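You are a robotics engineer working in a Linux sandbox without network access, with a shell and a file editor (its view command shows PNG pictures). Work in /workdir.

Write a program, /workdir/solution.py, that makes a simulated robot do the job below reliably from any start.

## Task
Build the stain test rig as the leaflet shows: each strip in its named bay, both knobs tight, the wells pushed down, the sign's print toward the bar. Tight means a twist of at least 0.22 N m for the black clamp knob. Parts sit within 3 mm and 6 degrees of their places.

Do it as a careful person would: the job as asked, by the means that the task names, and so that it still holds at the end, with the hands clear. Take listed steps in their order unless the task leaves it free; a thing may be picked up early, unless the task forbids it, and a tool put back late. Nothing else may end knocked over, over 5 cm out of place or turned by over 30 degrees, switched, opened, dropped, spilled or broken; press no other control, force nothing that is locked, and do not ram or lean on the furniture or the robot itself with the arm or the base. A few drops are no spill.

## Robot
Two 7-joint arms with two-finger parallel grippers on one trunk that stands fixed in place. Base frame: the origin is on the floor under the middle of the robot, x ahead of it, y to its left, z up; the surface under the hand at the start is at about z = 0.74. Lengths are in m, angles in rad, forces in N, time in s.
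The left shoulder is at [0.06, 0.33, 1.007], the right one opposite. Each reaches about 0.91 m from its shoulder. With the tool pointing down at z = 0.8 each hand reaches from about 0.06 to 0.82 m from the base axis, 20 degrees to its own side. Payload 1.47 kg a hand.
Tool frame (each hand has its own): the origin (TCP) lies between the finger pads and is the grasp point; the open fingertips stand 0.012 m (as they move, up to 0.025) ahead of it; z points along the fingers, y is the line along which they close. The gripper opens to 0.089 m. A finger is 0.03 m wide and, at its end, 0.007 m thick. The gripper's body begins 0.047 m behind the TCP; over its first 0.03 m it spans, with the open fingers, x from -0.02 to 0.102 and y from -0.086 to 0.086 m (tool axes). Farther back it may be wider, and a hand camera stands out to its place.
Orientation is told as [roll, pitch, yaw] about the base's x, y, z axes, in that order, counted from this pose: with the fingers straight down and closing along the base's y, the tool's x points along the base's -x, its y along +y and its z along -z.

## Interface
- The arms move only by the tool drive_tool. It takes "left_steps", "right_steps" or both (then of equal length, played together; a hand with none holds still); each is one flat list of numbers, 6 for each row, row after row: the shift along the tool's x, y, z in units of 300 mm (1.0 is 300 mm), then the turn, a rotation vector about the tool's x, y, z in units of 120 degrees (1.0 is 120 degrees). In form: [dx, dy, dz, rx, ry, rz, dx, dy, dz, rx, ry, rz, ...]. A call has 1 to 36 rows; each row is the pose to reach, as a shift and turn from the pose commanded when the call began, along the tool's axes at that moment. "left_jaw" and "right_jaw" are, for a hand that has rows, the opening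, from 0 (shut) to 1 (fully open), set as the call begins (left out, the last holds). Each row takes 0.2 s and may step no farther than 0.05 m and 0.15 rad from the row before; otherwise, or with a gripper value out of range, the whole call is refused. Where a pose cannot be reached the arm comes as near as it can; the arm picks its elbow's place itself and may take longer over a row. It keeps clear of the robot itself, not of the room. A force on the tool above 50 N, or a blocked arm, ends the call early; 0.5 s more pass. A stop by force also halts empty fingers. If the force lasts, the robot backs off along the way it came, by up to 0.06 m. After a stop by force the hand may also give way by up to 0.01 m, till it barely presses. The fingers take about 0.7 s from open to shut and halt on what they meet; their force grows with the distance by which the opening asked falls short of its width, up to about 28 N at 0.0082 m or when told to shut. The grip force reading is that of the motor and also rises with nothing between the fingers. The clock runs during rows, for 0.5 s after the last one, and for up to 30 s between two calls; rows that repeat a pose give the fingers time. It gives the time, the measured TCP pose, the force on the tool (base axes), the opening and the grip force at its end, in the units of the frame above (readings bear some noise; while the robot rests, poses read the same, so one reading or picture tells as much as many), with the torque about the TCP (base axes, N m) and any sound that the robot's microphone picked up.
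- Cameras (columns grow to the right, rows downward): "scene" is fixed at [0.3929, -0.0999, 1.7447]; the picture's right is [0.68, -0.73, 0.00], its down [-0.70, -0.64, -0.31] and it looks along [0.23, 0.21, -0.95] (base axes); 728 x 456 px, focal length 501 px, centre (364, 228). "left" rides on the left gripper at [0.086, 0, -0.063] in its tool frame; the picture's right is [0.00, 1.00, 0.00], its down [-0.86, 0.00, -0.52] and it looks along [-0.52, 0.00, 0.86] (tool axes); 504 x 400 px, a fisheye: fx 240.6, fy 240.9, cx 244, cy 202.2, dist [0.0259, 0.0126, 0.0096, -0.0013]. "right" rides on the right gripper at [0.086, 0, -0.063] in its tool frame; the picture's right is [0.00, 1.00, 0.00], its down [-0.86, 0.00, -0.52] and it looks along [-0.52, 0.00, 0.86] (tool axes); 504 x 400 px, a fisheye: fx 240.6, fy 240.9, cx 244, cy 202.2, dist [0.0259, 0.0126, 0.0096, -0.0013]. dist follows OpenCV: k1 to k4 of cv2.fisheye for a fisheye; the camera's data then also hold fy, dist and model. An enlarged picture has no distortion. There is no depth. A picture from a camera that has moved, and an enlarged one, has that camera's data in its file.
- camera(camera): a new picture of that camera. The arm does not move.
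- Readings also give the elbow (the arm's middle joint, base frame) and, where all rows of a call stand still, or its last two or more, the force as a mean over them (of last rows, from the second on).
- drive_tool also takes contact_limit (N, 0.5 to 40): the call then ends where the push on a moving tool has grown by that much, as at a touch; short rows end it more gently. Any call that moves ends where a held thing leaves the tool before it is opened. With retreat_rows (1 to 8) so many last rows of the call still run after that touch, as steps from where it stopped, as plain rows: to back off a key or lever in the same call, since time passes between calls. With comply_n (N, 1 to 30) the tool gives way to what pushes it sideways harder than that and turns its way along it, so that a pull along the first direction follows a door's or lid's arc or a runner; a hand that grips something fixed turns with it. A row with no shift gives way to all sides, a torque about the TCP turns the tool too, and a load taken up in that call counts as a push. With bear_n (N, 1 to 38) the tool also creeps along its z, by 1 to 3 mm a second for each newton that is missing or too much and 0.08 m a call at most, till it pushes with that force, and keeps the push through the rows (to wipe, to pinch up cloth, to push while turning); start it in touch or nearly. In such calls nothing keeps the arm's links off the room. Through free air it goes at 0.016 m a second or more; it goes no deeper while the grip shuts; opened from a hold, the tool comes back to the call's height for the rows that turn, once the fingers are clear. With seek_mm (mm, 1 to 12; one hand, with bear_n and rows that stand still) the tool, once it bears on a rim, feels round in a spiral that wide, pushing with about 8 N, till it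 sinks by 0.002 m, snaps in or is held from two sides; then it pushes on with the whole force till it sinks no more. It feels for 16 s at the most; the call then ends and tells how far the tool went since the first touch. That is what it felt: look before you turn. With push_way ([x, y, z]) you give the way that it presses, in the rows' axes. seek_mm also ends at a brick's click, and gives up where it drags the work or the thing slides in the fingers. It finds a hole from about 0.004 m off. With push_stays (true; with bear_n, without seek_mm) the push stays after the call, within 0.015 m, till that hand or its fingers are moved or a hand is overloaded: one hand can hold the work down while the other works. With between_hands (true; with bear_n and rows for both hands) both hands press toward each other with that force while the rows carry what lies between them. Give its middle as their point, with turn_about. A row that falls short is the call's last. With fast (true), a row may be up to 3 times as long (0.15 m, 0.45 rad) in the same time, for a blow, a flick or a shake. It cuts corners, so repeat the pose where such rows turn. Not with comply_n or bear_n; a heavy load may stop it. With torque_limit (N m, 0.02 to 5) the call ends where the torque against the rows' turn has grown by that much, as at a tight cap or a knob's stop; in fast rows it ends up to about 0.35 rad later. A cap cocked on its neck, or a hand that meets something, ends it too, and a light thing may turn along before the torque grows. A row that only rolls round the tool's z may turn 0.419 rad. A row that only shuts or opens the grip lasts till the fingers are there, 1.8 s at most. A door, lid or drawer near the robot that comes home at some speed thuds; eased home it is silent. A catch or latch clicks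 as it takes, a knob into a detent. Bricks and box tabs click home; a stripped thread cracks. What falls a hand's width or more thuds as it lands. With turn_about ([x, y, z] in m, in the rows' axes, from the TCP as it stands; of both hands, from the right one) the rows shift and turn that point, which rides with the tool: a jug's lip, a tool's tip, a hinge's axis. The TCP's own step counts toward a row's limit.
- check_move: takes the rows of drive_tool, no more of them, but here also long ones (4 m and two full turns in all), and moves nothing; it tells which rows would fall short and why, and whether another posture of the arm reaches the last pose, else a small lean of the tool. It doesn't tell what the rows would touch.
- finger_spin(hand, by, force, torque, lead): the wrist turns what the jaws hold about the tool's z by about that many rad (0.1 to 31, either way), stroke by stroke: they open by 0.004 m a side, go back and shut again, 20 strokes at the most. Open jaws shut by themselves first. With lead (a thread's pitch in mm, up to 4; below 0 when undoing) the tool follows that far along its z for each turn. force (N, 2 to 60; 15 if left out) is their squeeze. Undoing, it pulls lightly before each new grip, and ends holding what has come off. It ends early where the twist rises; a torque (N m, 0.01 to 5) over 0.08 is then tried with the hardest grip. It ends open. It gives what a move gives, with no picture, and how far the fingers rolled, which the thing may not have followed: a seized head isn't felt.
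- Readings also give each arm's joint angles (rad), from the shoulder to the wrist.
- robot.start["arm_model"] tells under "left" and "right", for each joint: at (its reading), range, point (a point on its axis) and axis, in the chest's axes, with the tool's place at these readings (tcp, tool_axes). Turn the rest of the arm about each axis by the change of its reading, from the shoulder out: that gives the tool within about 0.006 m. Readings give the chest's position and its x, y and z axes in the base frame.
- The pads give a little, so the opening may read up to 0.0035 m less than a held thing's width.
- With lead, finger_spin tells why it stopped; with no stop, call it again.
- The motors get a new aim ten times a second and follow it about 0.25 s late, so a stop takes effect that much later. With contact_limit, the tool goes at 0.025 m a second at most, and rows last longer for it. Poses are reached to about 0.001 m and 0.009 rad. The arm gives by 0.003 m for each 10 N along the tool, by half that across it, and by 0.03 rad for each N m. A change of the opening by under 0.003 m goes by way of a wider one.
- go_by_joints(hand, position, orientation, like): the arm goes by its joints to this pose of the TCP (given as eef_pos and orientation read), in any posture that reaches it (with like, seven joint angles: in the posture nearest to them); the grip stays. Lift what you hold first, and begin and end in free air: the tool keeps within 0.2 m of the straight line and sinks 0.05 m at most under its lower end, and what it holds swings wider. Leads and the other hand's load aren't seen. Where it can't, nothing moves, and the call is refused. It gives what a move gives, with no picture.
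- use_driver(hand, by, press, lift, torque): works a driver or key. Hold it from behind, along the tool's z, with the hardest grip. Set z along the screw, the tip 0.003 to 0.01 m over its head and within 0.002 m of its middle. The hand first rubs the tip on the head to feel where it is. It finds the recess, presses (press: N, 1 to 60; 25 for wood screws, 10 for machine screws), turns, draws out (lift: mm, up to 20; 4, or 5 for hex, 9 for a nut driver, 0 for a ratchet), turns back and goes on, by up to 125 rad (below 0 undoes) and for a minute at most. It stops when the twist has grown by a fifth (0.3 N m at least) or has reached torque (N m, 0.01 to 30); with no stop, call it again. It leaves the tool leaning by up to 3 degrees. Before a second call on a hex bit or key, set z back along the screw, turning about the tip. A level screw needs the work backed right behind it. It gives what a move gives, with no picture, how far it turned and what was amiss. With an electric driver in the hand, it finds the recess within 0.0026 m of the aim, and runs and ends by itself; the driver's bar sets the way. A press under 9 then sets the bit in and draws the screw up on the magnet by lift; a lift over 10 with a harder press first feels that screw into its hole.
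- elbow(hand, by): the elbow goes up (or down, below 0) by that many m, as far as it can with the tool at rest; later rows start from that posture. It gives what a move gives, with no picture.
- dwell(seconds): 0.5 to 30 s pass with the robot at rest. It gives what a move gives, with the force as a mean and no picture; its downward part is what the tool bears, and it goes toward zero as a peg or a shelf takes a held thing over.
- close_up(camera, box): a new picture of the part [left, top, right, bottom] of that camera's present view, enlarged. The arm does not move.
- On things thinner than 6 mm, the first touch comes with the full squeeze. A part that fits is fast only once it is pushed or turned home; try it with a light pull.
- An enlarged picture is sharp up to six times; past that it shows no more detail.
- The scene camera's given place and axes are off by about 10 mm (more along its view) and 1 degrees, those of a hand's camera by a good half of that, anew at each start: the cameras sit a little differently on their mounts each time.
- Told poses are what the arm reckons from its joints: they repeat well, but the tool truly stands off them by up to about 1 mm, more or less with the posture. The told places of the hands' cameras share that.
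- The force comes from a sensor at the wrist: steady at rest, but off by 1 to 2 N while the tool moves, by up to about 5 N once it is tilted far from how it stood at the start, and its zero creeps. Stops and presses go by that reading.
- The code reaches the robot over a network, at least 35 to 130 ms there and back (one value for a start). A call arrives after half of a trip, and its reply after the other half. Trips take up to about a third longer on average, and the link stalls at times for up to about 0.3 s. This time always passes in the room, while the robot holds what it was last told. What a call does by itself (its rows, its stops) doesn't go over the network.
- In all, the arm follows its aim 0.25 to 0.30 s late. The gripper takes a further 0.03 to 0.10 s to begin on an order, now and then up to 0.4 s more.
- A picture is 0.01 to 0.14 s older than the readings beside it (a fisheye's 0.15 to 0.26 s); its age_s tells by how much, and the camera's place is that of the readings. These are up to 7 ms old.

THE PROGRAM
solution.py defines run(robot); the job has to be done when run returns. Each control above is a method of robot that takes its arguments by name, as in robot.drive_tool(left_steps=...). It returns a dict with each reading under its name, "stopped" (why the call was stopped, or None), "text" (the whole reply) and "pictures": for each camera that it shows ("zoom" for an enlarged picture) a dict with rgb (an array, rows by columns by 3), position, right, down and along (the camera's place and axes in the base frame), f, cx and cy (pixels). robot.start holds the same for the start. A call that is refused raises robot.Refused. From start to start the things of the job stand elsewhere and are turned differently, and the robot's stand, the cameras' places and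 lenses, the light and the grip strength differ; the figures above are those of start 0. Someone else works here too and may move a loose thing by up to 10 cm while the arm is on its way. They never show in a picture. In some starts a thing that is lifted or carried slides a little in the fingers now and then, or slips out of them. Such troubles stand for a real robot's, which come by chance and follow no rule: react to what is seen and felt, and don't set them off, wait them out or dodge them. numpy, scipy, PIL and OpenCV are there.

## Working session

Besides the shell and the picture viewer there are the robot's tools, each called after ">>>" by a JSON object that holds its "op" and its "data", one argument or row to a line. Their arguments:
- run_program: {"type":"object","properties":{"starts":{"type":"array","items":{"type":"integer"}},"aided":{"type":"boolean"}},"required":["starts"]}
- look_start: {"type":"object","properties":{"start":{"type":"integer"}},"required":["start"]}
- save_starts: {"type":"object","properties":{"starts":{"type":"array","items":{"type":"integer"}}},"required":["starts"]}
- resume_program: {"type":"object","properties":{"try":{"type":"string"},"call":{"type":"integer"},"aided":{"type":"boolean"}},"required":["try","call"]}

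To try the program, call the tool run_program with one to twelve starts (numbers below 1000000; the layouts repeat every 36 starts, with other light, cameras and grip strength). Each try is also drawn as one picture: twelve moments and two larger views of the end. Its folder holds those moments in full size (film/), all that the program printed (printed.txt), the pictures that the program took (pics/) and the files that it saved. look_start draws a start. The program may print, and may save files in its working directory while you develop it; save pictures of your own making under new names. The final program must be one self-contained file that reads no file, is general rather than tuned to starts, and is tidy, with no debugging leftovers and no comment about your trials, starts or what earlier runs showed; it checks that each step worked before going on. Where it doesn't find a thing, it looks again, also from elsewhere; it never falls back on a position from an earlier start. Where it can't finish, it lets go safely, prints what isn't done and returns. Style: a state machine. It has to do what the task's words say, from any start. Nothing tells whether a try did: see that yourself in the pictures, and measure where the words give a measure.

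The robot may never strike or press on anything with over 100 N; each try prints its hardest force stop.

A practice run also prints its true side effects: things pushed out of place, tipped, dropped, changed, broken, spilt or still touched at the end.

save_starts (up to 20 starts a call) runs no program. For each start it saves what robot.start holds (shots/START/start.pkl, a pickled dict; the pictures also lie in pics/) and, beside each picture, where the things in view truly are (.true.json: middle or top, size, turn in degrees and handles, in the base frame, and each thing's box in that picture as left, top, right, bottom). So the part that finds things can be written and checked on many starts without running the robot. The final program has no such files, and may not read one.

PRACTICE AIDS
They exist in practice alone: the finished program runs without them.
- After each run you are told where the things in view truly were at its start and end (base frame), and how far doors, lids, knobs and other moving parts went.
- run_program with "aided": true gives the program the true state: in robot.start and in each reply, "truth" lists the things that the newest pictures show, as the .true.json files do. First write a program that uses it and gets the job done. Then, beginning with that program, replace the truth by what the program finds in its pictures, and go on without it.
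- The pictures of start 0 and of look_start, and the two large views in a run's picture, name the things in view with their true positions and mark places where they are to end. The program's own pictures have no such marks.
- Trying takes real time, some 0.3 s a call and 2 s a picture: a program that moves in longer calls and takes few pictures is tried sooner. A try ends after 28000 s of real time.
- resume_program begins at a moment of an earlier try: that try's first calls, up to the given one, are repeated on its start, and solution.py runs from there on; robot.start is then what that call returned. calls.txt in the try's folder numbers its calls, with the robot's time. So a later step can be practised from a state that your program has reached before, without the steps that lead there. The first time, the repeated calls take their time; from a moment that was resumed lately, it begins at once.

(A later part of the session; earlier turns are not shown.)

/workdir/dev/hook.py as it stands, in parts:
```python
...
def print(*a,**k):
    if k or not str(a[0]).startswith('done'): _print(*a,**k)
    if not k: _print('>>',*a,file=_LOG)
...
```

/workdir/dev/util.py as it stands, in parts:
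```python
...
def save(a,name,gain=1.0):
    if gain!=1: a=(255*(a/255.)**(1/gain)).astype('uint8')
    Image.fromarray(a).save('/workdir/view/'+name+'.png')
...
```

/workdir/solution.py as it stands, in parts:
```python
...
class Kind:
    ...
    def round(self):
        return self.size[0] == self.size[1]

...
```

>>> {"op": "run_program", "data": {
  "starts": [116,117,118,119,120,121,122,123,124,125,126,127]
}}

```text
start 116: the program ran to its end; ended at 930 s after 418 calls; force stops 0; side effects: none; picture: runs/040_start116/film.png
truly, at the start (base frame, m): test rig base middle [0.613, -0.083, 0.773], turned -91.0 degrees; plastic test strip middle [0.419, -0.067, 0.752], turned 122.0 degrees; pine test strip middle [0.444, 0.319, 0.752], turned -39.0 degrees; composite test strip middle [0.586, 0.252, 0.752], turned -67.0 degrees; red clamp bar middle [0.746, -0.022, 0.757], turned -93.0 degrees; white stain well middle [0.455, -0.419, 0.758], turned -148.0 degrees; white stain well middle [0.459, -0.231, 0.758], turned -57.0 degrees; white stain well middle [0.684, -0.397, 0.758], turned -156.0 degrees; yellow test sign middle [0.727, 0.254, 0.782], turned -109.0 degrees; black clamp knob middle [0.839, -0.347, 0.751], turned -153.0 degrees; black clamp knob middle [0.651, -0.31, 0.751], turned -134.0 degrees; pine card stand middle [0.726, 0.255, 0.752], turned -109.0 degrees
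truly, at the end (base frame, m): test rig base middle [0.612, -0.083, 0.773], turned -91.0 degrees; plastic test strip middle [0.608, -0.006, 0.767], turned 89.0 degrees; pine test strip middle [0.607, -0.082, 0.767], turned -91.0 degrees; composite test strip middle [0.606, -0.16, 0.767], turned -91.0 degrees; red clamp bar middle [0.607, -0.083, 0.785], turned 89.0 degrees; white stain well middle [0.607, -0.16, 0.798], turned -141.0 degrees; white stain well middle [0.609, -0.007, 0.798], turned -103.0 degrees; white stain well middle [0.608, -0.083, 0.798], turned -131.0 degrees; yellow test sign middle [0.681, -0.084, 0.785], turned -91.0 degrees; black clamp knob middle [0.605, -0.223, 0.801], turned -169.0 degrees; black clamp knob middle [0.609, 0.057, 0.801], turned -139.0 degrees; east letter tile middle [0.543, -0.53, 0.75], turned -170.0 degrees; orange compass point middle [0.551, -0.61, 0.75], turned 86.0 degrees; cream compass point middle [0.556, -0.689, 0.75], turned -82.0 degrees; south letter tile middle [0.633, -0.53, 0.75], turned 5.0 degrees
plastic strip in its bay, grasp: the fingers closed to 0 mm
done: plastic strip in its bay
done: pine strip in its bay
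done: composite strip in its bay
clamp bar on the studs, carry: stopped (right hand): the held thing left the tool; the commanded pose is now the measured one
done: clamp bar on the studs
done: knob 1 tight
done: knob 2 tight
done: well down on the plastic strip
done: well down on the pine strip
done: well down on the composite strip
done: sign in its slot, print toward the bar
The rig is built.

start 117: the program ran to its end; ended at 865 s after 348 calls; force stops 0; side effects: none; picture: runs/040_start117/film.png
truly, at the start (base frame, m): test rig base middle [0.584, -0.044, 0.773], turned -93.0 degrees; plastic test strip middle [0.408, 0.103, 0.752], turned -106.0 degrees; pine test strip middle [0.574, 0.409, 0.752], turned 162.0 degrees; composite test strip middle [0.617, 0.228, 0.752], turned -166.0 degrees; red clamp bar middle [0.725, 0.004, 0.757], turned -90.0 degrees; white stain well middle [0.559, -0.399, 0.758], turned -180.0 degrees; white stain well middle [0.685, -0.351, 0.758], turned -65.0 degrees; white stain well middle [0.446, -0.269, 0.758], turned 49.0 degrees; yellow test sign middle [0.717, 0.253, 0.782], turned -55.0 degrees; black clamp knob middle [0.729, -0.284, 0.751], turned 138.0 degrees; black clamp knob middle [0.407, -0.095, 0.751], turned 157.0 degrees; pine card stand middle [0.716, 0.252, 0.752], turned -55.0 degrees; pine bar rest middle [0.725, 0.004, 0.746], turned -90.0 degrees; east letter tile middle [0.543, -0.48, 0.75], turned -170.0 degrees
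truly, at the end (base frame, m): test rig base middle [0.583, -0.044, 0.773], turned -94.0 degrees; plastic test strip middle [0.583, 0.033, 0.767], turned -94.0 degrees; pine test strip middle [0.579, -0.043, 0.767], turned 86.0 degrees; composite test strip middle [0.573, -0.119, 0.767], turned -94.0 degrees; red clamp bar middle [0.579, -0.044, 0.785], turned -94.0 degrees; white stain well middle [0.575, -0.12, 0.798], turned 135.0 degrees; white stain well middle [0.58, -0.044, 0.798], turned -46.0 degrees; white stain well middle [0.585, 0.032, 0.798], turned 43.0 degrees; yellow test sign middle [0.652, -0.048, 0.785], turned -94.0 degrees; black clamp knob middle [0.57, -0.184, 0.801], turned 126.0 degrees; black clamp knob middle [0.587, 0.096, 0.801], turned 126.0 degrees; east letter tile middle [0.543, -0.48, 0.75], turned -170.0 degrees; orange compass point middle [0.551, -0.56, 0.75], turned 86.0 degrees; cream compass point middle [0.556, -0.639, 0.75], turned -82.0 degrees; south letter tile middle [0.633, -0.48, 0.75], turned 5.0 degrees
done: plastic strip in its bay
done: pine strip in its bay
done: composite strip in its bay
done: clamp bar on the studs
done: knob 1 tight
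done: knob 2 tight
done: well down on the plastic strip
done: well down on the pine strip
done: well down on the composite strip
done: sign in its slot, print toward the bar
The rig is built.

start 118: the program ran to its end; ended at 879 s after 361 calls; force stops 0; side effects: none; picture: runs/040_start118/film.png
truly, at the start (base frame, m): test rig base middle [0.606, -0.088, 0.773], turned -89.0 degrees; plastic test strip middle [0.569, 0.159, 0.752], turned 43.0 degrees; pine test strip middle [0.641, 0.334, 0.752], turned -76.0 degrees; composite test strip middle [0.784, 0.181, 0.752], turned -123.0 degrees; red clamp bar middle [0.756, -0.132, 0.757], turned -88.0 degrees; white stain well middle [0.42, -0.189, 0.758], turned 176.0 degrees; white stain well middle [0.404, -0.439, 0.758], turned -23.0 degrees; white stain well middle [0.747, -0.333, 0.758], turned -94.0 degrees; yellow test sign middle [0.688, 0.23, 0.782], turned -91.0 degrees; black clamp knob middle [0.653, -0.328, 0.751], turned 5.0 degrees; black clamp knob middle [0.586, -0.413, 0.751], turned 81.0 degrees; pine card stand middle [0.686, 0.23, 0.752], turned -91.0 degrees
truly, at the end (base frame, m): test rig base middle [0.606, -0.088, 0.773], turned -89.0 degrees; plastic test strip middle [0.601, -0.012, 0.767], turned 91.0 degrees; pine test strip middle [0.601, -0.088, 0.767], turned -89.0 degrees; composite test strip middle [0.602, -0.164, 0.767], turned -89.0 degrees; red clamp bar middle [0.601, -0.089, 0.785], turned -90.0 degrees; white stain well middle [0.601, -0.013, 0.798], turned 49.0 degrees; white stain well middle [0.601, -0.165, 0.798], turned -123.0 degrees; white stain well middle [0.601, -0.089, 0.798], turned -53.0 degrees; yellow test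 sign middle [0.674, -0.088, 0.785], turned -89.0 degrees; black clamp knob middle [0.6, 0.052, 0.801], turned 11.0 degrees; black clamp knob middle [0.602, -0.228, 0.801], turned 70.0 degrees; east letter tile middle [0.543, -0.58, 0.75], turned -170.0 degrees; orange compass point middle [0.551, -0.66, 0.75], turned 86.0 degrees; south letter tile middle [0.633, -0.58, 0.75], turned 5.0 degrees; cream compass point middle [0.556, -0.739, 0.75], turned -82.0 degrees
done: plastic strip in its bay
done: pine strip in its bay
done: composite strip in its bay
done: clamp bar on the studs
done: knob 1 tight
done: knob 2 tight
done: well down on the plastic strip
done: well down on the pine strip
done: well down on the composite strip
done: sign in its slot, print toward the bar
The rig is built.

start 119: the program ran to its end; ended at 849 s after 346 calls; force stops 0; side effects: none; picture: runs/040_start119/film.png
truly, at the start (base frame, m): test rig base middle [0.52, 0.023, 0.773], turned 2.0 degrees; plastic test strip middle [0.501, 0.205, 0.752], turned -124.0 degrees; pine test strip middle [0.592, 0.453, 0.752], turned 60.0 degrees; composite test strip middle [0.732, 0.335, 0.752], turned -176.0 degrees; red clamp bar middle [0.74, 0.03, 0.757], turned -90.0 degrees; white stain well middle [0.772, -0.306, 0.758], turned 63.0 degrees; white stain well middle [0.611, -0.134, 0.758], turned -104.0 degrees; white stain well middle [0.521, -0.168, 0.758], turned -121.0 degrees; yellow test sign middle [0.635, 0.285, 0.782], turned -100.0 degrees; black clamp knob middle [0.642, -0.195, 0.751], turned 105.0 degrees; black clamp knob middle [0.616, -0.372, 0.751], turned -123.0 degrees; pine card stand middle [0.634, 0.285, 0.752], turned -100.0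 degrees; pine bar rest middle [0.74, 0.03, 0.746], turned -90.0 degrees
truly, at the end (base frame, m): test rig base middle [0.52, 0.023, 0.773], turned 2.0 degrees; plastic test strip middle [0.444, 0.017, 0.767], turned -178.0 degrees; pine test strip middle [0.52, 0.019, 0.767], turned 2.0 degrees; composite test strip middle [0.596, 0.021, 0.767], turned -178.0 degrees; red clamp bar middle [0.519, 0.018, 0.785], turned -179.0 degrees; white stain well middle [0.596, 0.02, 0.798], turned 104.0 degrees; white stain well middle [0.52, 0.019, 0.798], turned -96.0 degrees; white stain well middle [0.444, 0.016, 0.798], turned -125.0 degrees; yellow test sign middle [0.518, 0.091, 0.785], turned 2.0 degrees; black clamp knob middle [0.38, 0.014, 0.801], turned 132.0 degrees; black clamp knob middle [0.66, 0.022, 0.801], turned -107.0 degrees; east letter tile middle [0.543, -0.48, 0.75], turned -170.0 degrees; orange compass point middle [0.551, -0.56, 0.75], turned 86.0 degrees; cream compass point middle [0.556, -0.639, 0.75], turned -82.0 degrees; pine card stand middle [0.634, 0.285, 0.752], turned -101.0 degrees; south letter tile middle [0.633, -0.48, 0.75], turned 5.0 degrees
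done: plastic strip in its bay
done: pine strip in its bay
done: composite strip in its bay
done: clamp bar on the studs
done: knob 1 tight
done: knob 2 tight
done: well down on the plastic strip
done: well down on the pine strip
done: well down on the composite strip
done: sign in its slot, print toward the bar
The rig is built.

start 120: the program ran to its end; ended at 845 s after 362 calls; force stops 0; side effects: none; picture: runs/040_start120/film.png
truly, at the start (base frame, m): test rig base middle [0.607, 0.002, 0.773], turned -87.0 degrees; plastic test strip middle [0.447, 0.056, 0.752], turned 164.0 degrees; pine test strip middle [0.473, 0.318, 0.752], turned -10.0 degrees; composite test strip middle [0.634, 0.338, 0.752], turned 171.0 degrees; red clamp bar middle [0.746, 0.03, 0.757], turned -87.0 degrees; white stain well middle [0.633, -0.292, 0.758], turned 7.0 degrees; white stain well middle [0.391, -0.371, 0.758], turned -122.0 degrees; white stain well middle [0.578, -0.232, 0.758], turned 102.0 degrees; yellow test sign middle [0.76, 0.306, 0.782], turned -113.0 degrees; black clamp knob middle [0.464, -0.229, 0.751], turned -87.0 degrees; black clamp knob middle [0.737, -0.244, 0.751], turned -124.0 degrees; pine card stand middle [0.759, 0.307, 0.752], turned -113.0 degrees; pine bar rest middle [0.746, 0.03, 0.746], turned -87.0 degrees; east letter tile middle [0.543, -0.48, 0.75], turned -170.0 degrees
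truly, at the end (base frame, m): test rig base middle [0.607, 0.002, 0.773], turned -87.0 degrees; plastic test strip middle [0.599, 0.078, 0.767], turned -88.0 degrees; pine test strip middle [0.602, 0.003, 0.767], turned -87.0 degrees; composite test strip middle [0.606, -0.074, 0.767], turned 92.0 degrees; red clamp bar middle [0.602, 0.002, 0.785], turned 92.0 degrees; white stain well middle [0.603, 0.002, 0.798], turned 46.0 degrees; white stain well middle [0.606, -0.074, 0.798], turned -48.0 degrees; white stain well middle [0.6, 0.078, 0.798], turned 165.0 degrees; yellow test sign middle [0.676, 0.005, 0.785], turned -87.0 degrees; black clamp knob middle [0.596, 0.142, 0.801], turned -78.0 degrees; black clamp knob middle [0.609, -0.138, 0.801], turned -110.0 degrees; east letter tile middle [0.543, -0.48, 0.75], turned -170.0 degrees; orange compass point middle [0.551, -0.56, 0.75], turned 86.0 degrees; cream compass point middle [0.556, -0.639, 0.75], turned -82.0 degrees; south letter tile middle [0.633, -0.48, 0.75], turned 5.0 degrees
done: plastic strip in its bay
done: pine strip in its bay
done: composite strip in its bay
done: clamp bar on the studs
done: knob 1 tight
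done: knob 2 tight
done: well down on the plastic strip
done: well down on the pine strip
done: well down on the composite strip
done: sign in its slot, print toward the bar
The rig is built.

start 121: the program ran to its end; ended at 1091 s after 496 calls; force stops 0; side effects: none; picture: runs/040_start121/film.png
truly, at the start (base frame, m): test rig base middle [0.604, 0.014, 0.773], turned -92.0 degrees; plastic test strip middle [0.455, 0.221, 0.752], turned -139.0 degrees; pine test strip middle [0.615, 0.512, 0.752], turned -113.0 degrees; composite test strip middle [0.555, 0.344, 0.752], turned -140.0 degrees; red clamp bar middle [0.747, 0.018, 0.757], turned -85.0 degrees; white stain well middle [0.531, -0.193, 0.758], turned 98.0 degrees; white stain well middle [0.716, -0.349, 0.758], turned -41.0 degrees; white stain well middle [0.691, -0.244, 0.758], turned 62.0 degrees; yellow test sign middle [0.71, 0.271, 0.782], turned -66.0 degrees; black clamp knob middle [0.38, -0.213, 0.751], turned 179.0 degrees; black clamp knob middle [0.629, -0.251, 0.751], turned -114.0 degrees; pine card stand middle [0.709, 0.27, 0.752], turned -66.0 degrees; east letter tile middle [0.543, -0.48, 0.75], turned -170.0 degrees; south letter tile middle [0.633, -0.48, 0.75], turned 5.0 degrees; pine bar rest middle [0.747, 0.018, 0.746], turned -85.0 degrees; orange compass point middle [0.551, -0.56, 0.75], turned 86.0 degrees
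truly, at the end (base frame, m): test rig base middle [0.603, 0.014, 0.773], turned -91.0 degrees; plastic test strip middle [0.6, 0.09, 0.767], turned -92.0 degrees; pine test strip middle [0.599, 0.014, 0.767], turned -91.0 degrees; composite test strip middle [0.595, -0.062, 0.767], turned -91.0 degrees; red clamp bar middle [0.599, 0.014, 0.785], turned 89.0 degrees; white stain well middle [0.601, 0.089, 0.798], turned 105.0 degrees; white stain well middle [0.597, -0.062, 0.798], turned -6.0 degrees; white stain well middle [0.599, 0.013, 0.798], turned 81.0 degrees; yellow test sign middle [0.671, 0.011, 0.785], turned -91.0 degrees; black clamp knob middle [0.594, -0.126, 0.801], turned 159.0 degrees; black clamp knob middle [0.602, 0.154, 0.801], turned -107.0 degrees; east letter tile middle [0.543, -0.48, 0.75], turned -170.0 degrees; orange compass point middle [0.551, -0.56, 0.75], turned 86.0 degrees; cream compass point middle [0.556, -0.639, 0.75], turned -82.0 degrees; south letter tile middle [0.633, -0.48, 0.75], turned 5.0 degrees
plastic strip in its bay, carry: stopped (left hand): the held thing left the tool; the commanded pose is now the measured one
done: plastic strip in its bay
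done: pine strip in its bay
done: composite strip in its bay
done: clamp bar on the studs
done: knob 1 tight
done: knob 2 tight
done: well down on the plastic strip
done: well down on the pine strip
done: well down on the composite strip
done: sign in its slot, print toward the bar
The rig is built.

start 122: the program ran to its end; ended at 1039 s after 481 calls; force stops 0; side effects: none; picture: runs/040_start122/film.png
truly, at the start (base frame, m): test rig base middle [0.476, -0.084, 0.773], turned 151.0 degrees; plastic test strip middle [0.629, 0.156, 0.752], turned -10.0 degrees; pine test strip middle [0.697, 0.4, 0.752], turned -21.0 degrees; composite test strip middle [0.492, 0.192, 0.752], turned 156.0 degrees; red clamp bar middle [0.753, -0.182, 0.757], turned -91.0 degrees; white stain well middle [0.602, -0.293, 0.758], turned 149.0 degrees; white stain well middle [0.552, -0.418, 0.758], turned -29.0 degrees; white stain well middle [0.686, -0.372, 0.758], turned 168.0 degrees; yellow test sign middle [0.748, 0.136, 0.782], turned -114.0 degrees; black clamp knob middle [0.503, -0.275, 0.751], turned -1.0 degrees; black clamp knob middle [0.442, -0.393, 0.751], turned -2.0 degrees
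truly, at the end (base frame, m): test rig base middle [0.475, -0.085, 0.773], turned 151.0 degrees; plastic test strip middle [0.545, -0.118, 0.767], turned -29.0 degrees; pine test strip middle [0.477, -0.081, 0.767], turned -29.0 degrees; composite test strip middle [0.412, -0.044, 0.767], turned -29.0 degrees; red clamp bar middle [0.477, -0.081, 0.785], turned 151.0 degrees; white stain well middle [0.544, -0.118, 0.798], turned 152.0 degrees; white stain well middle [0.477, -0.081, 0.798], turned 13.0 degrees; white stain well middle [0.411, -0.044, 0.798], turned -165.0 degrees; yellow test sign middle [0.443, -0.145, 0.785], turned 151.0 degrees; black clamp knob middle [0.6, -0.149, 0.801], turned -19.0 degrees; black clamp knob middle [0.355, -0.013, 0.801], turned 102.0 degrees; east letter tile middle [0.543, -0.58, 0.75], turned -170.0 degrees; orange compass point middle [0.551, -0.66, 0.75], turned 86.0 degrees; south letter tile middle [0.633, -0.58, 0.75], turned 5.0 degrees; cream compass point middle [0.556, -0.739, 0.75], turned -82.0 degrees
done: plastic strip in its bay
done: pine strip in its bay
done: composite strip in its bay
clamp bar on the studs, carry: stopped (right hand): the held thing left the tool; the commanded pose is now the measured one
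done: clamp bar on the studs
done: knob 1 tight
done: knob 2 tight
done: well down on the plastic strip
done: well down on the pine strip
done: well down on the composite strip
sign in its slot, print toward the bar, grasp: the fingers met something on their way down
sign in its slot, print toward the bar, check: the sign does not sit as it should
done: sign in its slot, print toward the bar
The rig is built.

start 123: the program ran to its end; ended at 922 s after 393 calls; force stops 0; side effects: none; picture: runs/040_start123/film.png
truly, at the start (base frame, m): test rig base middle [0.511, -0.129, 0.773], turned 180.0 degrees; plastic test strip middle [0.49, 0.097, 0.752], turned 27.0 degrees; pine test strip middle [0.64, 0.337, 0.752], turned -51.0 degrees; composite test strip middle [0.355, 0.07, 0.752], turned -45.0 degrees; red clamp bar middle [0.737, -0.094, 0.757], turned -94.0 degrees; white stain well middle [0.712, -0.289, 0.758], turned -89.0 degrees; white stain well middle [0.868, -0.389, 0.758], turned -179.0 degrees; white stain well middle [0.549, -0.33, 0.758], turned 89.0 degrees; yellow test sign middle [0.761, 0.202, 0.782], turned -102.0 degrees; black clamp knob middle [0.501, -0.269, 0.751], turned -113.0 degrees; black clamp knob middle [0.66, -0.405, 0.751], turned 72.0 degrees; east letter tile middle [0.543, -0.58, 0.75], turned -170.0 degrees; south letter tile middle [0.633, -0.58, 0.75], turned 5.0 degrees; pine bar rest middle [0.737, -0.094, 0.746], turned -94.0 degrees; orange compass point middle [0.55, -0.66, 0.75], turned 86.0 degrees; cream compass point middle [0.675, -0.66, 0.75], turned 95.0 degrees
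truly, at the end (base frame, m): test rig base middle [0.511, -0.129, 0.773], turned 180.0 degrees; plastic test strip middle [0.588, -0.125, 0.767], turned 0.0 degrees; pine test strip middle [0.512, -0.125, 0.767], turned 180.0 degrees; composite test strip middle [0.436, -0.124, 0.767], turned 180.0 degrees; red clamp bar middle [0.51, -0.125, 0.785], turned 180.0 degrees; white stain well middle [0.587, -0.125, 0.798], turned -74.0 degrees; white stain well middle [0.435, -0.124, 0.798], turned -72.0 degrees; white stain well middle [0.51, -0.124, 0.798], turned 54.0 degrees; yellow test sign middle [0.511, -0.198, 0.785], turned 180.0 degrees; black clamp knob middle [0.651, -0.125, 0.801], turned 119.0 degrees; black clamp knob middle [0.371, -0.124, 0.801], turned 104.0 degrees; east letter tile middle [0.543, -0.58, 0.75], turned -170.0 degrees; orange compass point middle [0.55, -0.66, 0.75], turned 86.0 degrees; south letter tile middle [0.633, -0.58, 0.75], turned 5.0 degrees; cream compass point middle [0.556, -0.74, 0.75], turned -82.0 degrees
done: plastic strip in its bay
done: pine strip in its bay
done: composite strip in its bay
done: clamp bar on the studs
done: knob 1 tight
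done: knob 2 tight
done: well down on the plastic strip
done: well down on the pine strip
done: well down on the composite strip
done: sign in its slot, print toward the bar
The rig is built.

start 124: the program ran to its end; ended at 885 s after 383 calls; force stops 0; side effects: none; picture: runs/040_start124/film.png
truly, at the start (base frame, m): test rig base middle [0.45, 0.094, 0.773], turned -16.0 degrees; plastic test strip middle [0.57, 0.397, 0.752], turned -86.0 degrees; pine test strip middle [0.607, 0.301, 0.752], turned 8.0 degrees; composite test strip middle [0.367, 0.361, 0.752], turned 65.0 degrees; red clamp bar middle [0.7, 0.112, 0.757], turned -84.0 degrees; white stain well middle [0.616, -0.093, 0.758], turned 74.0 degrees; white stain well middle [0.678, -0.234, 0.758], turned 80.0 degrees; white stain well middle [0.421, -0.262, 0.758], turned 81.0 degrees; yellow test sign middle [0.715, 0.41, 0.782], turned -67.0 degrees; black clamp knob middle [0.519, -0.112, 0.751], turned 135.0 degrees; black clamp knob middle [0.665, -0.288, 0.751], turned 94.0 degrees; east letter tile middle [0.543, -0.38, 0.75], turned -170.0 degrees; south letter tile middle [0.633, -0.38, 0.75], turned 5.0 degrees; pine bar rest middle [0.7, 0.112, 0.746], turned -84.0 degrees; orange compass point middle [0.551, -0.46, 0.75], turned 86.0 degrees
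truly, at the end (base frame, m): test rig base middle [0.45, 0.094, 0.773], turned -17.0 degrees; plastic test strip middle [0.376, 0.11, 0.767], turned 164.0 degrees; pine test strip middle [0.449, 0.089, 0.767], turned -17.0 degrees; composite test strip middle [0.522, 0.068, 0.767], turned -16.0 degrees; red clamp bar middle [0.449, 0.089, 0.785], turned -17.0 degrees; white stain well middle [0.377, 0.111, 0.798], turned 115.0 degrees; white stain well middle [0.522, 0.068, 0.798], turned 112.0 degrees; white stain well middle [0.449, 0.09, 0.798], turned -151.0 degrees; yellow test sign middle [0.47, 0.159, 0.785], turned -17.0 degrees; black clamp knob middle [0.314, 0.129, 0.801], turned 84.0 degrees; black clamp knob middle [0.583, 0.049, 0.801], turned 55.0 degrees; cream compass point middle [0.556, -0.539, 0.75], turned -82.0 degrees; orange compass point middle [0.551, -0.46, 0.75], turned 86.0 degrees; east letter tile middle [0.543, -0.38, 0.75], turned -170.0 degrees; south letter tile middle [0.633, -0.38, 0.75], turned 5.0 degrees
plastic strip in its bay, carry: stopped in row 7 (left hand): the held thing left the tool; the commanded pose is now the measured one
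done: plastic strip in its bay
done: pine strip in its bay
done: composite strip in its bay
done: clamp bar on the studs
done: knob 1 tight
done: knob 2 tight
done: well down on the plastic strip
done: well down on the pine strip
done: well down on the composite strip
done: sign in its slot, print toward the bar
The rig is built.

start 125: the program ran to its end; ended at 1139 s after 537 calls; force stops 0; side effects: none; picture: runs/040_start125/film.png
truly, at the start (base frame, m): test rig base middle [0.513, 0.105, 0.773], turned -128.0 degrees; plastic test strip middle [0.598, 0.389, 0.752], turned 167.0 degrees; pine test strip middle [0.853, 0.36, 0.752], turned 62.0 degrees; composite test strip middle [0.5, 0.404, 0.752], turned 165.0 degrees; red clamp bar middle [0.74, 0.078, 0.757], turned -88.0 degrees; white stain well middle [0.73, -0.145, 0.758], turned 157.0 degrees; white stain well middle [0.533, -0.213, 0.758], turned 113.0 degrees; white stain well middle [0.739, -0.253, 0.758], turned 120.0 degrees; yellow test sign middle [0.707, 0.357, 0.782], turned -93.0 degrees; black clamp knob middle [0.554, -0.15, 0.751], turned 94.0 degrees; black clamp knob middle [0.626, -0.207, 0.751], turned 171.0 degrees; east letter tile middle [0.543, -0.38, 0.75], turned -170.0 degrees; south letter tile middle [0.633, -0.38, 0.75], turned 5.0 degrees
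truly, at the end (base frame, m): test rig base middle [0.513, 0.105, 0.773], turned -128.0 degrees; plastic test strip middle [0.555, 0.169, 0.767], turned 52.0 degrees; pine test strip middle [0.508, 0.109, 0.767], turned -128.0 degrees; composite test strip middle [0.462, 0.048, 0.767], turned 53.0 degrees; red clamp bar middle [0.509, 0.108, 0.785], turned 52.0 degrees; white stain well middle [0.555, 0.168, 0.798], turned -175.0 degrees; white stain well middle [0.509, 0.108, 0.798], turned 113.0 degrees; white stain well middle [0.462, 0.048, 0.798], turned 172.0 degrees; yellow test sign middle [0.567, 0.064, 0.785], turned -127.0 degrees; black clamp knob middle [0.594, 0.219, 0.801], turned 120.0 degrees; black clamp knob middle [0.423, -0.003, 0.801], turned 153.0 degrees; cream compass point middle [0.556, -0.54, 0.75], turned -82.0 degrees; orange compass point middle [0.55, -0.46, 0.75], turned 86.0 degrees; east letter tile middle [0.543, -0.38, 0.75], turned -170.0 degrees; south letter tile middle [0.633, -0.38, 0.75], turned 5.0 degrees
done: plastic strip in its bay
done: pine strip in its bay
composite strip in its bay, grasp: the fingers met something on their way down
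done: composite strip in its bay
clamp bar on the studs, carry: stopped (left hand): the held thing left the tool; the commanded pose is now the measured one
clamp bar on the studs, carry: stopped (left hand): the held thing left the tool; the commanded pose is now the measured one
done: clamp bar on the studs
done: knob 1 tight
done: knob 2 tight
done: well down on the plastic strip
done: well down on the pine strip
done: well down on the composite strip
done: sign in its slot, print toward the bar
The rig is built.

start 126: the program ran to its end; ended at 902 s after 373 calls; force stops 0; side effects: none; picture: runs/040_start126/film.png
truly, at the start (base frame, m): test rig base middle [0.61, 0.075, 0.773], turned -92.0 degrees; plastic test strip middle [0.458, 0.203, 0.752], turned 167.0 degrees; pine test strip middle [0.656, 0.516, 0.752], turned 103.0 degrees; composite test strip middle [0.498, 0.369, 0.752], turned 80.0 degrees; red clamp bar middle [0.753, 0.082, 0.757], turned -93.0 degrees; white stain well middle [0.461, 0.058, 0.758], turned 138.0 degrees; white stain well middle [0.594, -0.245, 0.758], turned 67.0 degrees; white stain well middle [0.352, -0.007, 0.758], turned 45.0 degrees; yellow test sign middle [0.618, 0.347, 0.782], turned -100.0 degrees; black clamp knob middle [0.694, -0.23, 0.751], turned -105.0 degrees; black clamp knob middle [0.428, -0.28, 0.751], turned 174.0 degrees; east letter tile middle [0.543, -0.38, 0.75], turned -170.0 degrees; south letter tile middle [0.633, -0.38, 0.75], turned 5.0 degrees; pine card stand middle [0.616, 0.347, 0.752], turned -100.0 degrees; orange compass point middle [0.551, -0.46, 0.75], turned 86.0 degrees
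truly, at the end (base frame, m): test rig base middle [0.609, 0.075, 0.773], turned -92.0 degrees; plastic test strip middle [0.607, 0.151, 0.767], turned -92.0 degrees; pine test strip middle [0.605, 0.076, 0.767], turned 88.0 degrees; composite test strip middle [0.601, -0.001, 0.767], turned 88.0 degrees; red clamp bar middle [0.604, 0.075, 0.785], turned 88.0 degrees; white stain well middle [0.608, 0.151, 0.798], turned 151.0 degrees; white stain well middle [0.601, -0.002, 0.798], turned 87.0 degrees; white stain well middle [0.604, 0.074, 0.798], turned 101.0 degrees; yellow test sign middle [0.677, 0.072, 0.785], turned -92.0 degrees; black clamp knob middle [0.61, 0.215, 0.801], turned -111.0 degrees; black clamp knob middle [0.599, -0.065, 0.801], turned 177.0 degrees; cream compass point middle [0.556, -0.539, 0.75], turned -82.0 degrees; orange compass point middle [0.551, -0.46, 0.75], turned 86.0 degrees; east letter tile middle [0.543, -0.38, 0.75], turned -170.0 degrees; pine card stand middle [0.617, 0.347, 0.752], turned -100.0 degrees; south letter tile middle [0.633, -0.38, 0.75], turned 5.0 degrees
done: plastic strip in its bay
done: pine strip in its bay
done: composite strip in its bay
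done: clamp bar on the studs
done: knob 1 tight
done: knob 2 tight
done: well down on the plastic strip
done: well down on the pine strip
done: well down on the composite strip
done: sign in its slot, print toward the bar
The rig is built.

start 127: the program ran to its end; ended at 1006 s after 455 calls; force stops 0; side effects: none; picture: runs/040_start127/film.png
truly, at the start (base frame, m): test rig base middle [0.604, -0.051, 0.773], turned -86.0 degrees; plastic test strip middle [0.557, 0.201, 0.752], turned -84.0 degrees; pine test strip middle [0.64, 0.392, 0.752], turned -47.0 degrees; composite test strip middle [0.416, 0.248, 0.752], turned 103.0 degrees; red clamp bar middle [0.748, -0.04, 0.757], turned -92.0 degrees; white stain well middle [0.579, -0.297, 0.758], turned 94.0 degrees; white stain well middle [0.565, -0.396, 0.758], turned -167.0 degrees; white stain well middle [0.699, -0.436, 0.758], turned 129.0 degrees; yellow test sign middle [0.744, 0.224, 0.782], turned -98.0 degrees; black clamp knob middle [0.4, -0.062, 0.751], turned 130.0 degrees; black clamp knob middle [0.657, -0.273, 0.751], turned 133.0 degrees; pine card stand middle [0.743, 0.224, 0.752], turned -98.0 degrees
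truly, at the end (base frame, m): test rig base middle [0.604, -0.051, 0.773], turned -86.0 degrees; plastic test strip middle [0.594, 0.024, 0.767], turned -87.0 degrees; pine test strip middle [0.598, -0.051, 0.767], turned -86.0 degrees; composite test strip middle [0.603, -0.128, 0.767], turned 94.0 degrees; red clamp bar middle [0.599, -0.051, 0.785], turned 94.0 degrees; white stain well middle [0.594, 0.025, 0.798], turned 168.0 degrees; white stain well middle [0.598, -0.052, 0.798], turned -177.0 degrees; white stain well middle [0.603, -0.127, 0.798], turned -165.0 degrees; yellow test sign middle [0.672, -0.047, 0.785], turned -86.0 degrees; black clamp knob middle [0.59, 0.088, 0.801], turned 134.0 degrees; black clamp knob middle [0.608, -0.191, 0.801], turned 105.0 degrees; east letter tile middle [0.543, -0.53, 0.75], turned -170.0 degrees; orange compass point middle [0.551, -0.61, 0.75], turned 86.0 degrees; cream compass point middle [0.556, -0.689, 0.75], turned -82.0 degrees; south letter tile middle [0.633, -0.53, 0.75], turned 5.0 degrees
done: plastic strip in its bay
done: pine strip in its bay
done: composite strip in its bay
done: clamp bar on the studs
done: knob 1 tight
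done: knob 2 tight
well down on the plastic strip, carry: stopped in row 2 (right hand): the held thing left the tool; the commanded pose is now the measured one
done: well down on the plastic strip
done: well down on the pine strip
well down on the composite strip, grasp: stopped in row 9 (right hand): the held thing left the tool; the commanded pose is now the measured one
done: well down on the composite strip
done: sign in its slot, print toward the bar
The rig is built.
```

```bash
cd /workdir && cat > dev/final_check.py <<'E'
import numpy as np
# start: base, plastic, pine, composite, bar, sign (x, y, yaw); wells; knobs (x, y)
D={
114:[(491,20,12),(418,0,12),(493,16,12),(567,30,12),(493,15,12),(478,86,12),[(419,-1),(568,31),(493,15)],[(355,-14),(629,43)]],
115:[(516,-45,-166),(589,-22,-166),(515,-40,14),(442,-59,-166),(515,-40,-166),(533,-112,-166),[(441,-59),(516,-40),(589,-21)],[(379,-74),(650,-7)]],
116:[(612,-83,-91),(608,-6,89),(607,-82,-91),(606,-160,-91),(607,-83,89),(681,-84,-91),[(607,-160),(609,-7),(608,-83)],[(605,-223),(609,57)]],
117:[(583,-44,-94),(583,33,-94),(579,-43,86),(573,-119,-94),(579,-44,-94),(652,-48,-94),[(575,-120),(580,-44),(585,32)],[(570,-184),(587,96)]],
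118:[(606,-88,-89),(601,-12,91),(601,-88,-89),(602,-164,-89),(601,-89,-90),(674,-88,-89),[(601,-13),(601,-165),(601,-89)],[(600,52),(602,-228)]],
119:[(520,23,2),(444,17,-178),(520,19,2),(596,21,-178),(519,18,-179),(518,91,2),[(596,20),(520,19),(444,16)],[(380,14),(660,22)]],
120:[(607,2,-87),(599,78,-88),(602,3,-87),(606,-74,92),(602,2,92),(676,5,-87),[(603,2),(606,-74),(600,78)],[(596,142),(609,-138)]],
121:[(603,14,-91),(600,90,-92),(599,14,-91),(595,-62,-91),(599,14,89),(671,11,-91),[(601,89),(597,-62),(599,13)],[(594,-126),(602,154)]],
122:[(475,-85,151),(545,-118,-29),(477,-81,-29),(412,-44,-29),(477,-81,151),(443,-145,151),[(544,-118),(477,-81),(411,-44)],[(600,-149),(355,-13)]],
123:[(511,-129,180),(588,-125,0),(512,-125,180),(436,-124,180),(510,-125,180),(511,-198,180),[(587,-125),(435,-124),(510,-124)],[(651,-125),(371,-124)]],
124:[(450,94,-17),(376,110,164),(449,89,-17),(522,68,-16),(449,89,-17),(470,159,-17),[(377,111),(522,68),(449,90)],[(314,129),(583,49)]],
125:[(513,105,-128),(555,169,52),(508,109,-128),(462,48,53),(509,108,52),(567,64,-127),[(555,168),(509,108),(462,48)],[(594,219),(423,-3)]],
126:[(609,75,-92),(607,151,-92),(605,76,88),(601,-1,88),(604,75,88),(677,72,-92),[(608,151),(601,-2),(604,74)],[(610,215),(599,-65)]],
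127:[(604,-51,-86),(594,24,-87),(598,-51,-86),(603,-128,94),(599,-51,94),(672,-47,-86),[(594,25),(598,-52),(603,-127)],[(590,88),(608,-191)]],
}
for s,(b,p1,p2,p3,bar,sign,wells,knobs) in D.items():
    k=np.array(knobs,float); d=k[1]-k[0]; a=np.degrees(np.arctan2(d[1],d[0])); a=b[2]+((a-b[2]+90)%180-90)
    c,sn=np.cos(np.radians(a)),np.sin(np.radians(a)); R=np.array([[c,sn],[-sn,c]])
    loc=lambda p:R@(np.array(p[:2],float)-b[:2])
    e=[np.linalg.norm(loc(p)-t) for p,t in ((p1,(-76,-5)),(p2,(0,-5)),(p3,(76,-5)),(bar,(0,-5)),(sign,(0,68)))]
    e+=[np.linalg.norm(w-(x,-5)) for w,x in zip(sorted(map(loc,wells),key=lambda v:v[0]),(-76,0,76))]
    e+=[np.linalg.norm(w-(x,-5)) for w,x in zip(sorted(map(loc,knobs),key=lambda v:v[0]),(-140,140))]
    ya=[abs((p[2]-b[2]+90)%180-90) for p in (p1,p2,p3,bar)]+[abs((sign[2]-b[2]+180)%360-180)]
    print(s,np.round(e,1),'max %.1f mm, yaw %d'%(max(e),max(ya)))
E
python dev/final_check.py; cmp solution.py solution_final_v1.py && cmp solution.py runs/040_start127/solution.py && echo same; ls runs/040_start122/pics | tail -90 | tr '\n' ' '; tail -135 runs/040_start122/calls.txt | cut -c1-110 | grep -v -E "drive_tool$|close_up$|camera$"
```

```text
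114 [0.5 1.3 0.8 1.  1.  1.5 1.  1.6 0.6 0.6] max 1.6 mm, yaw 0
115 [0.4 0.2 1.2 0.2 1.2 1.  1.2 0.6 0.8 0.3] max 1.2 mm, yaw 0
116 [0.9 0.9 1.1 0.1 1.  0.9 1.  1.5 0.1 0.1] max 1.5 mm, yaw 0
117 [0.9 1.2 0.7 1.  1.1 2.4 2.  1.7 0.5 0.7] max 2.4 mm, yaw 0
118 [0.5 0.  0.5 1.  0.5 1.1 1.  1.1 0.  0. ] max 1.1 mm, yaw 1
119 [1.2 1.  0.8 1.1 0.1 0.2 1.  0.2 0.2 0.1] max 1.2 mm, yaw 1
120 [0.6 1.2 0.5 0.2 1.1 1.6 1.  0.5 0.6 0.5] max 1.6 mm, yaw 1
121 [0.2 1.  0.8 1.  1.1 1.4 1.5 1.2 0.1 0.2] max 1.5 mm, yaw 1
122 [1.2 0.6 1.1 0.6 1.1 0.5 0.6 0.3 0.5 0.3] max 1.2 mm, yaw 0
123 [1.2 1.4 1.  1.4 1.  0.7 1.  0.3 0.5 0.5] max 1.4 mm, yaw 0
124 [0.9 0.5 0.7 0.5 0.6 1.3 0.9 0.7 0.4 0.4] max 1.3 mm, yaw 1
125 [0.8 1.4 0.7 0.1 0.5 0.5 0.1 0.7 0.5 0.6] max 1.4 mm, yaw 1
126 [0.1 1.3 0.3 0.2 0.3 1.  1.2 1.3 0.5 0.6] max 1.3 mm, yaw 0
127 [0.5 1.1 1.2 0.3 0.4 0.5 1.2 0.9 0.4 0. ] max 1.2 mm, yaw 1
same
369_zoom.json 369_zoom.png 370_right.json 370_right.png 374_zoom.json 374_zoom.png 383_zoom.json 383_zoom.png 384_right.json 384_right.png 387_zoom.json 387_zoom.png 388_right.json 388_right.png 396_zoom.json 396_zoom.png 397_right.json 397_right.png 404_zoom.json 404_zoom.png 415_left.json 415_left.png 418_left.json 418_left.png 421_left.json 421_left.png 424_zoom.json 424_zoom.png 425_left.json 425_left.png 428_zoom.json 428_zoom.png 429_left.json 429_left.png 432_zoom.json 432_zoom.png 433_left.json 433_left.png 436_zoom.json 436_zoom.png 447_zoom.json 447_zoom.png 448_left.json 448_left.png 451_zoom.json 451_zoom.png 452_left.json 452_left.png 461_zoom.json 461_zoom.png 462_left.json 462_left.png 469_right.json 469_right.png 472_right.json 472_right.png 475_right.json 475_right.png 479_zoom.json 479_zoom.png 480_right.json 480_right.png 483_zoom.json 483_zoom.png 484_right.json 484_right.png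 487_zoom.json 487_zoom.png 488_right.json 488_right.png 491_zoom.json 491_zoom.png 502_zoom.json 502_zoom.png 503_right.json 503_right.png 506_zoom.json 506_zoom.png 507_right.json 507_right.png 519_zoom.json 519_zoom.png 520_right.json 520_right.png 523_zoom.json 523_zoom.png 526_zoom.json 526_zoom.png 529_zoom.json 529_zoom.png 352 828.6 s go_by_joints
355 833.5 s go_by_joints
356 837.8 s go_by_joints
360 842.9 s go_by_joints
366 851.7 s go_by_joints
369 856.0 s go_by_joints
372 860.1 s go_by_joints
375 867.0 s go_by_joints
379 871.4 s go_by_joints
383 875.5 s go_by_joints
387 878.9 s go_by_joints
390 884.0 s go_by_joints
397 897.5 s go_by_joints
411 920.6 s go_by_joints
415 924.7 s go_by_joints
416 927.4 s go_by_joints
419 932.8 s go_by_joints
422 937.7 s go_by_joints
425 941.8 s go_by_joints
428 949.6 s go_by_joints
432 953.8 s go_by_joints
436 958.0 s go_by_joints
440 962.7 s go_by_joints
444 967.8 s go_by_joints
451 980.3 s go_by_joints
467 1018.5 s go_by_joints
471 1022.4 s go_by_joints
474 1026.5 s go_by_joints
477 1030.7 s go_by_joints
480 1037.8 s go_by_joints
```

View /workdir/runs/040_start122/film.png

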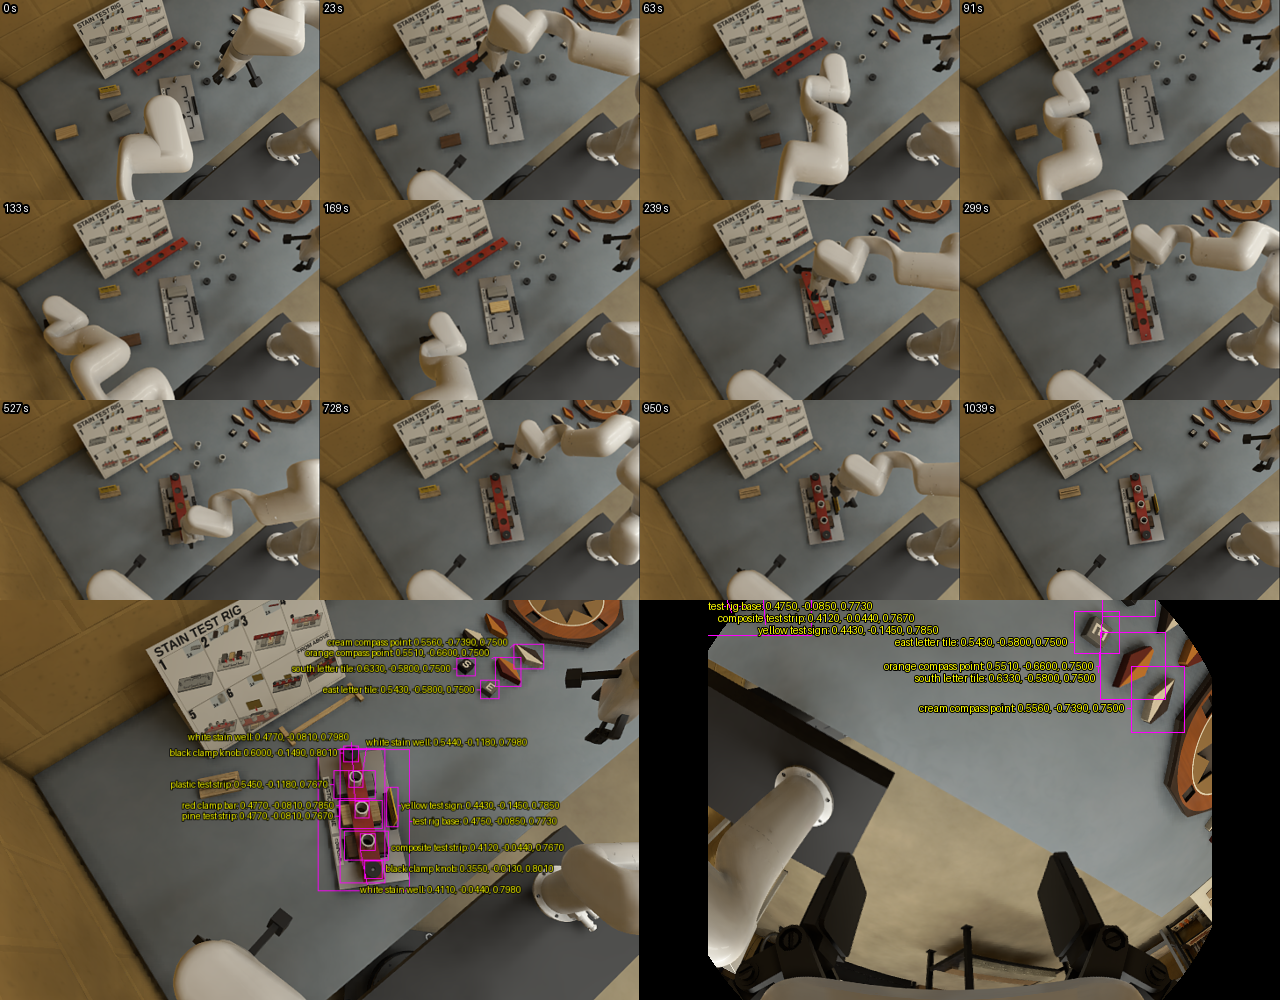

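```bash
cd /workdir && python - <<'E'
from PIL import Image, ImageDraw
import glob
def sheet(run,names,out):
    W,H=420,333; im=Image.new('RGB',(W*4,H*((len(names)+3)//4)))
    for i,n in enumerate(names):
        p=Image.open(f'runs/{run}/pics/{n}.png').convert('RGB'); p.thumbnail((W,H)); ImageDraw.Draw(p).text((4,4),n,fill=(0,255,255)); im.paste(p,(W*(i%4),H*(i//4)))
    im.save(out)
sheet('040_start122',['404_zoom','436_zoom','451_zoom','461_zoom','479_zoom','483_zoom','487_zoom','491_zoom','519_zoom','523_zoom','526_zoom','529_zoom'],'view/final_122.png')
E
ls runs/040_start125/pics | grep png | head -80 | tr '\n' ' '
```

```text
000_left.png 000_right.png 000_scene.png 006_left.png 009_left.png 013_left.png 019_right.png 022_right.png 026_right.png 030_right.png 034_right.png 037_right.png 041_right.png 048_left.png 051_left.png 055_left.png 058_left.png 063_zoom.png 073_zoom.png 074_left.png 078_zoom.png 079_left.png 085_zoom.png 086_left.png 091_zoom.png 102_zoom.png 103_left.png 107_zoom.png 108_left.png 113_zoom.png 114_left.png 119_zoom.png 127_left.png 130_left.png 134_left.png 138_zoom.png 139_left.png 142_zoom.png 143_left.png 146_zoom.png 147_left.png 152_zoom.png 161_zoom.png 162_left.png 166_zoom.png 167_left.png 172_zoom.png 173_left.png 178_zoom.png 190_left.png 193_left.png 197_left.png 200_zoom.png 201_left.png 204_zoom.png 205_left.png 209_zoom.png 210_left.png 215_zoom.png 224_left.png 227_left.png 230_left.png 234_zoom.png 235_left.png 238_zoom.png 239_left.png 242_zoom.png 243_left.png 247_zoom.png 259_left.png 262_left.png 266_left.png 269_zoom.png 270_left.png 273_zoom.png 274_left.png 277_zoom.png 278_left.png 283_zoom.png 293_left.png 
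```

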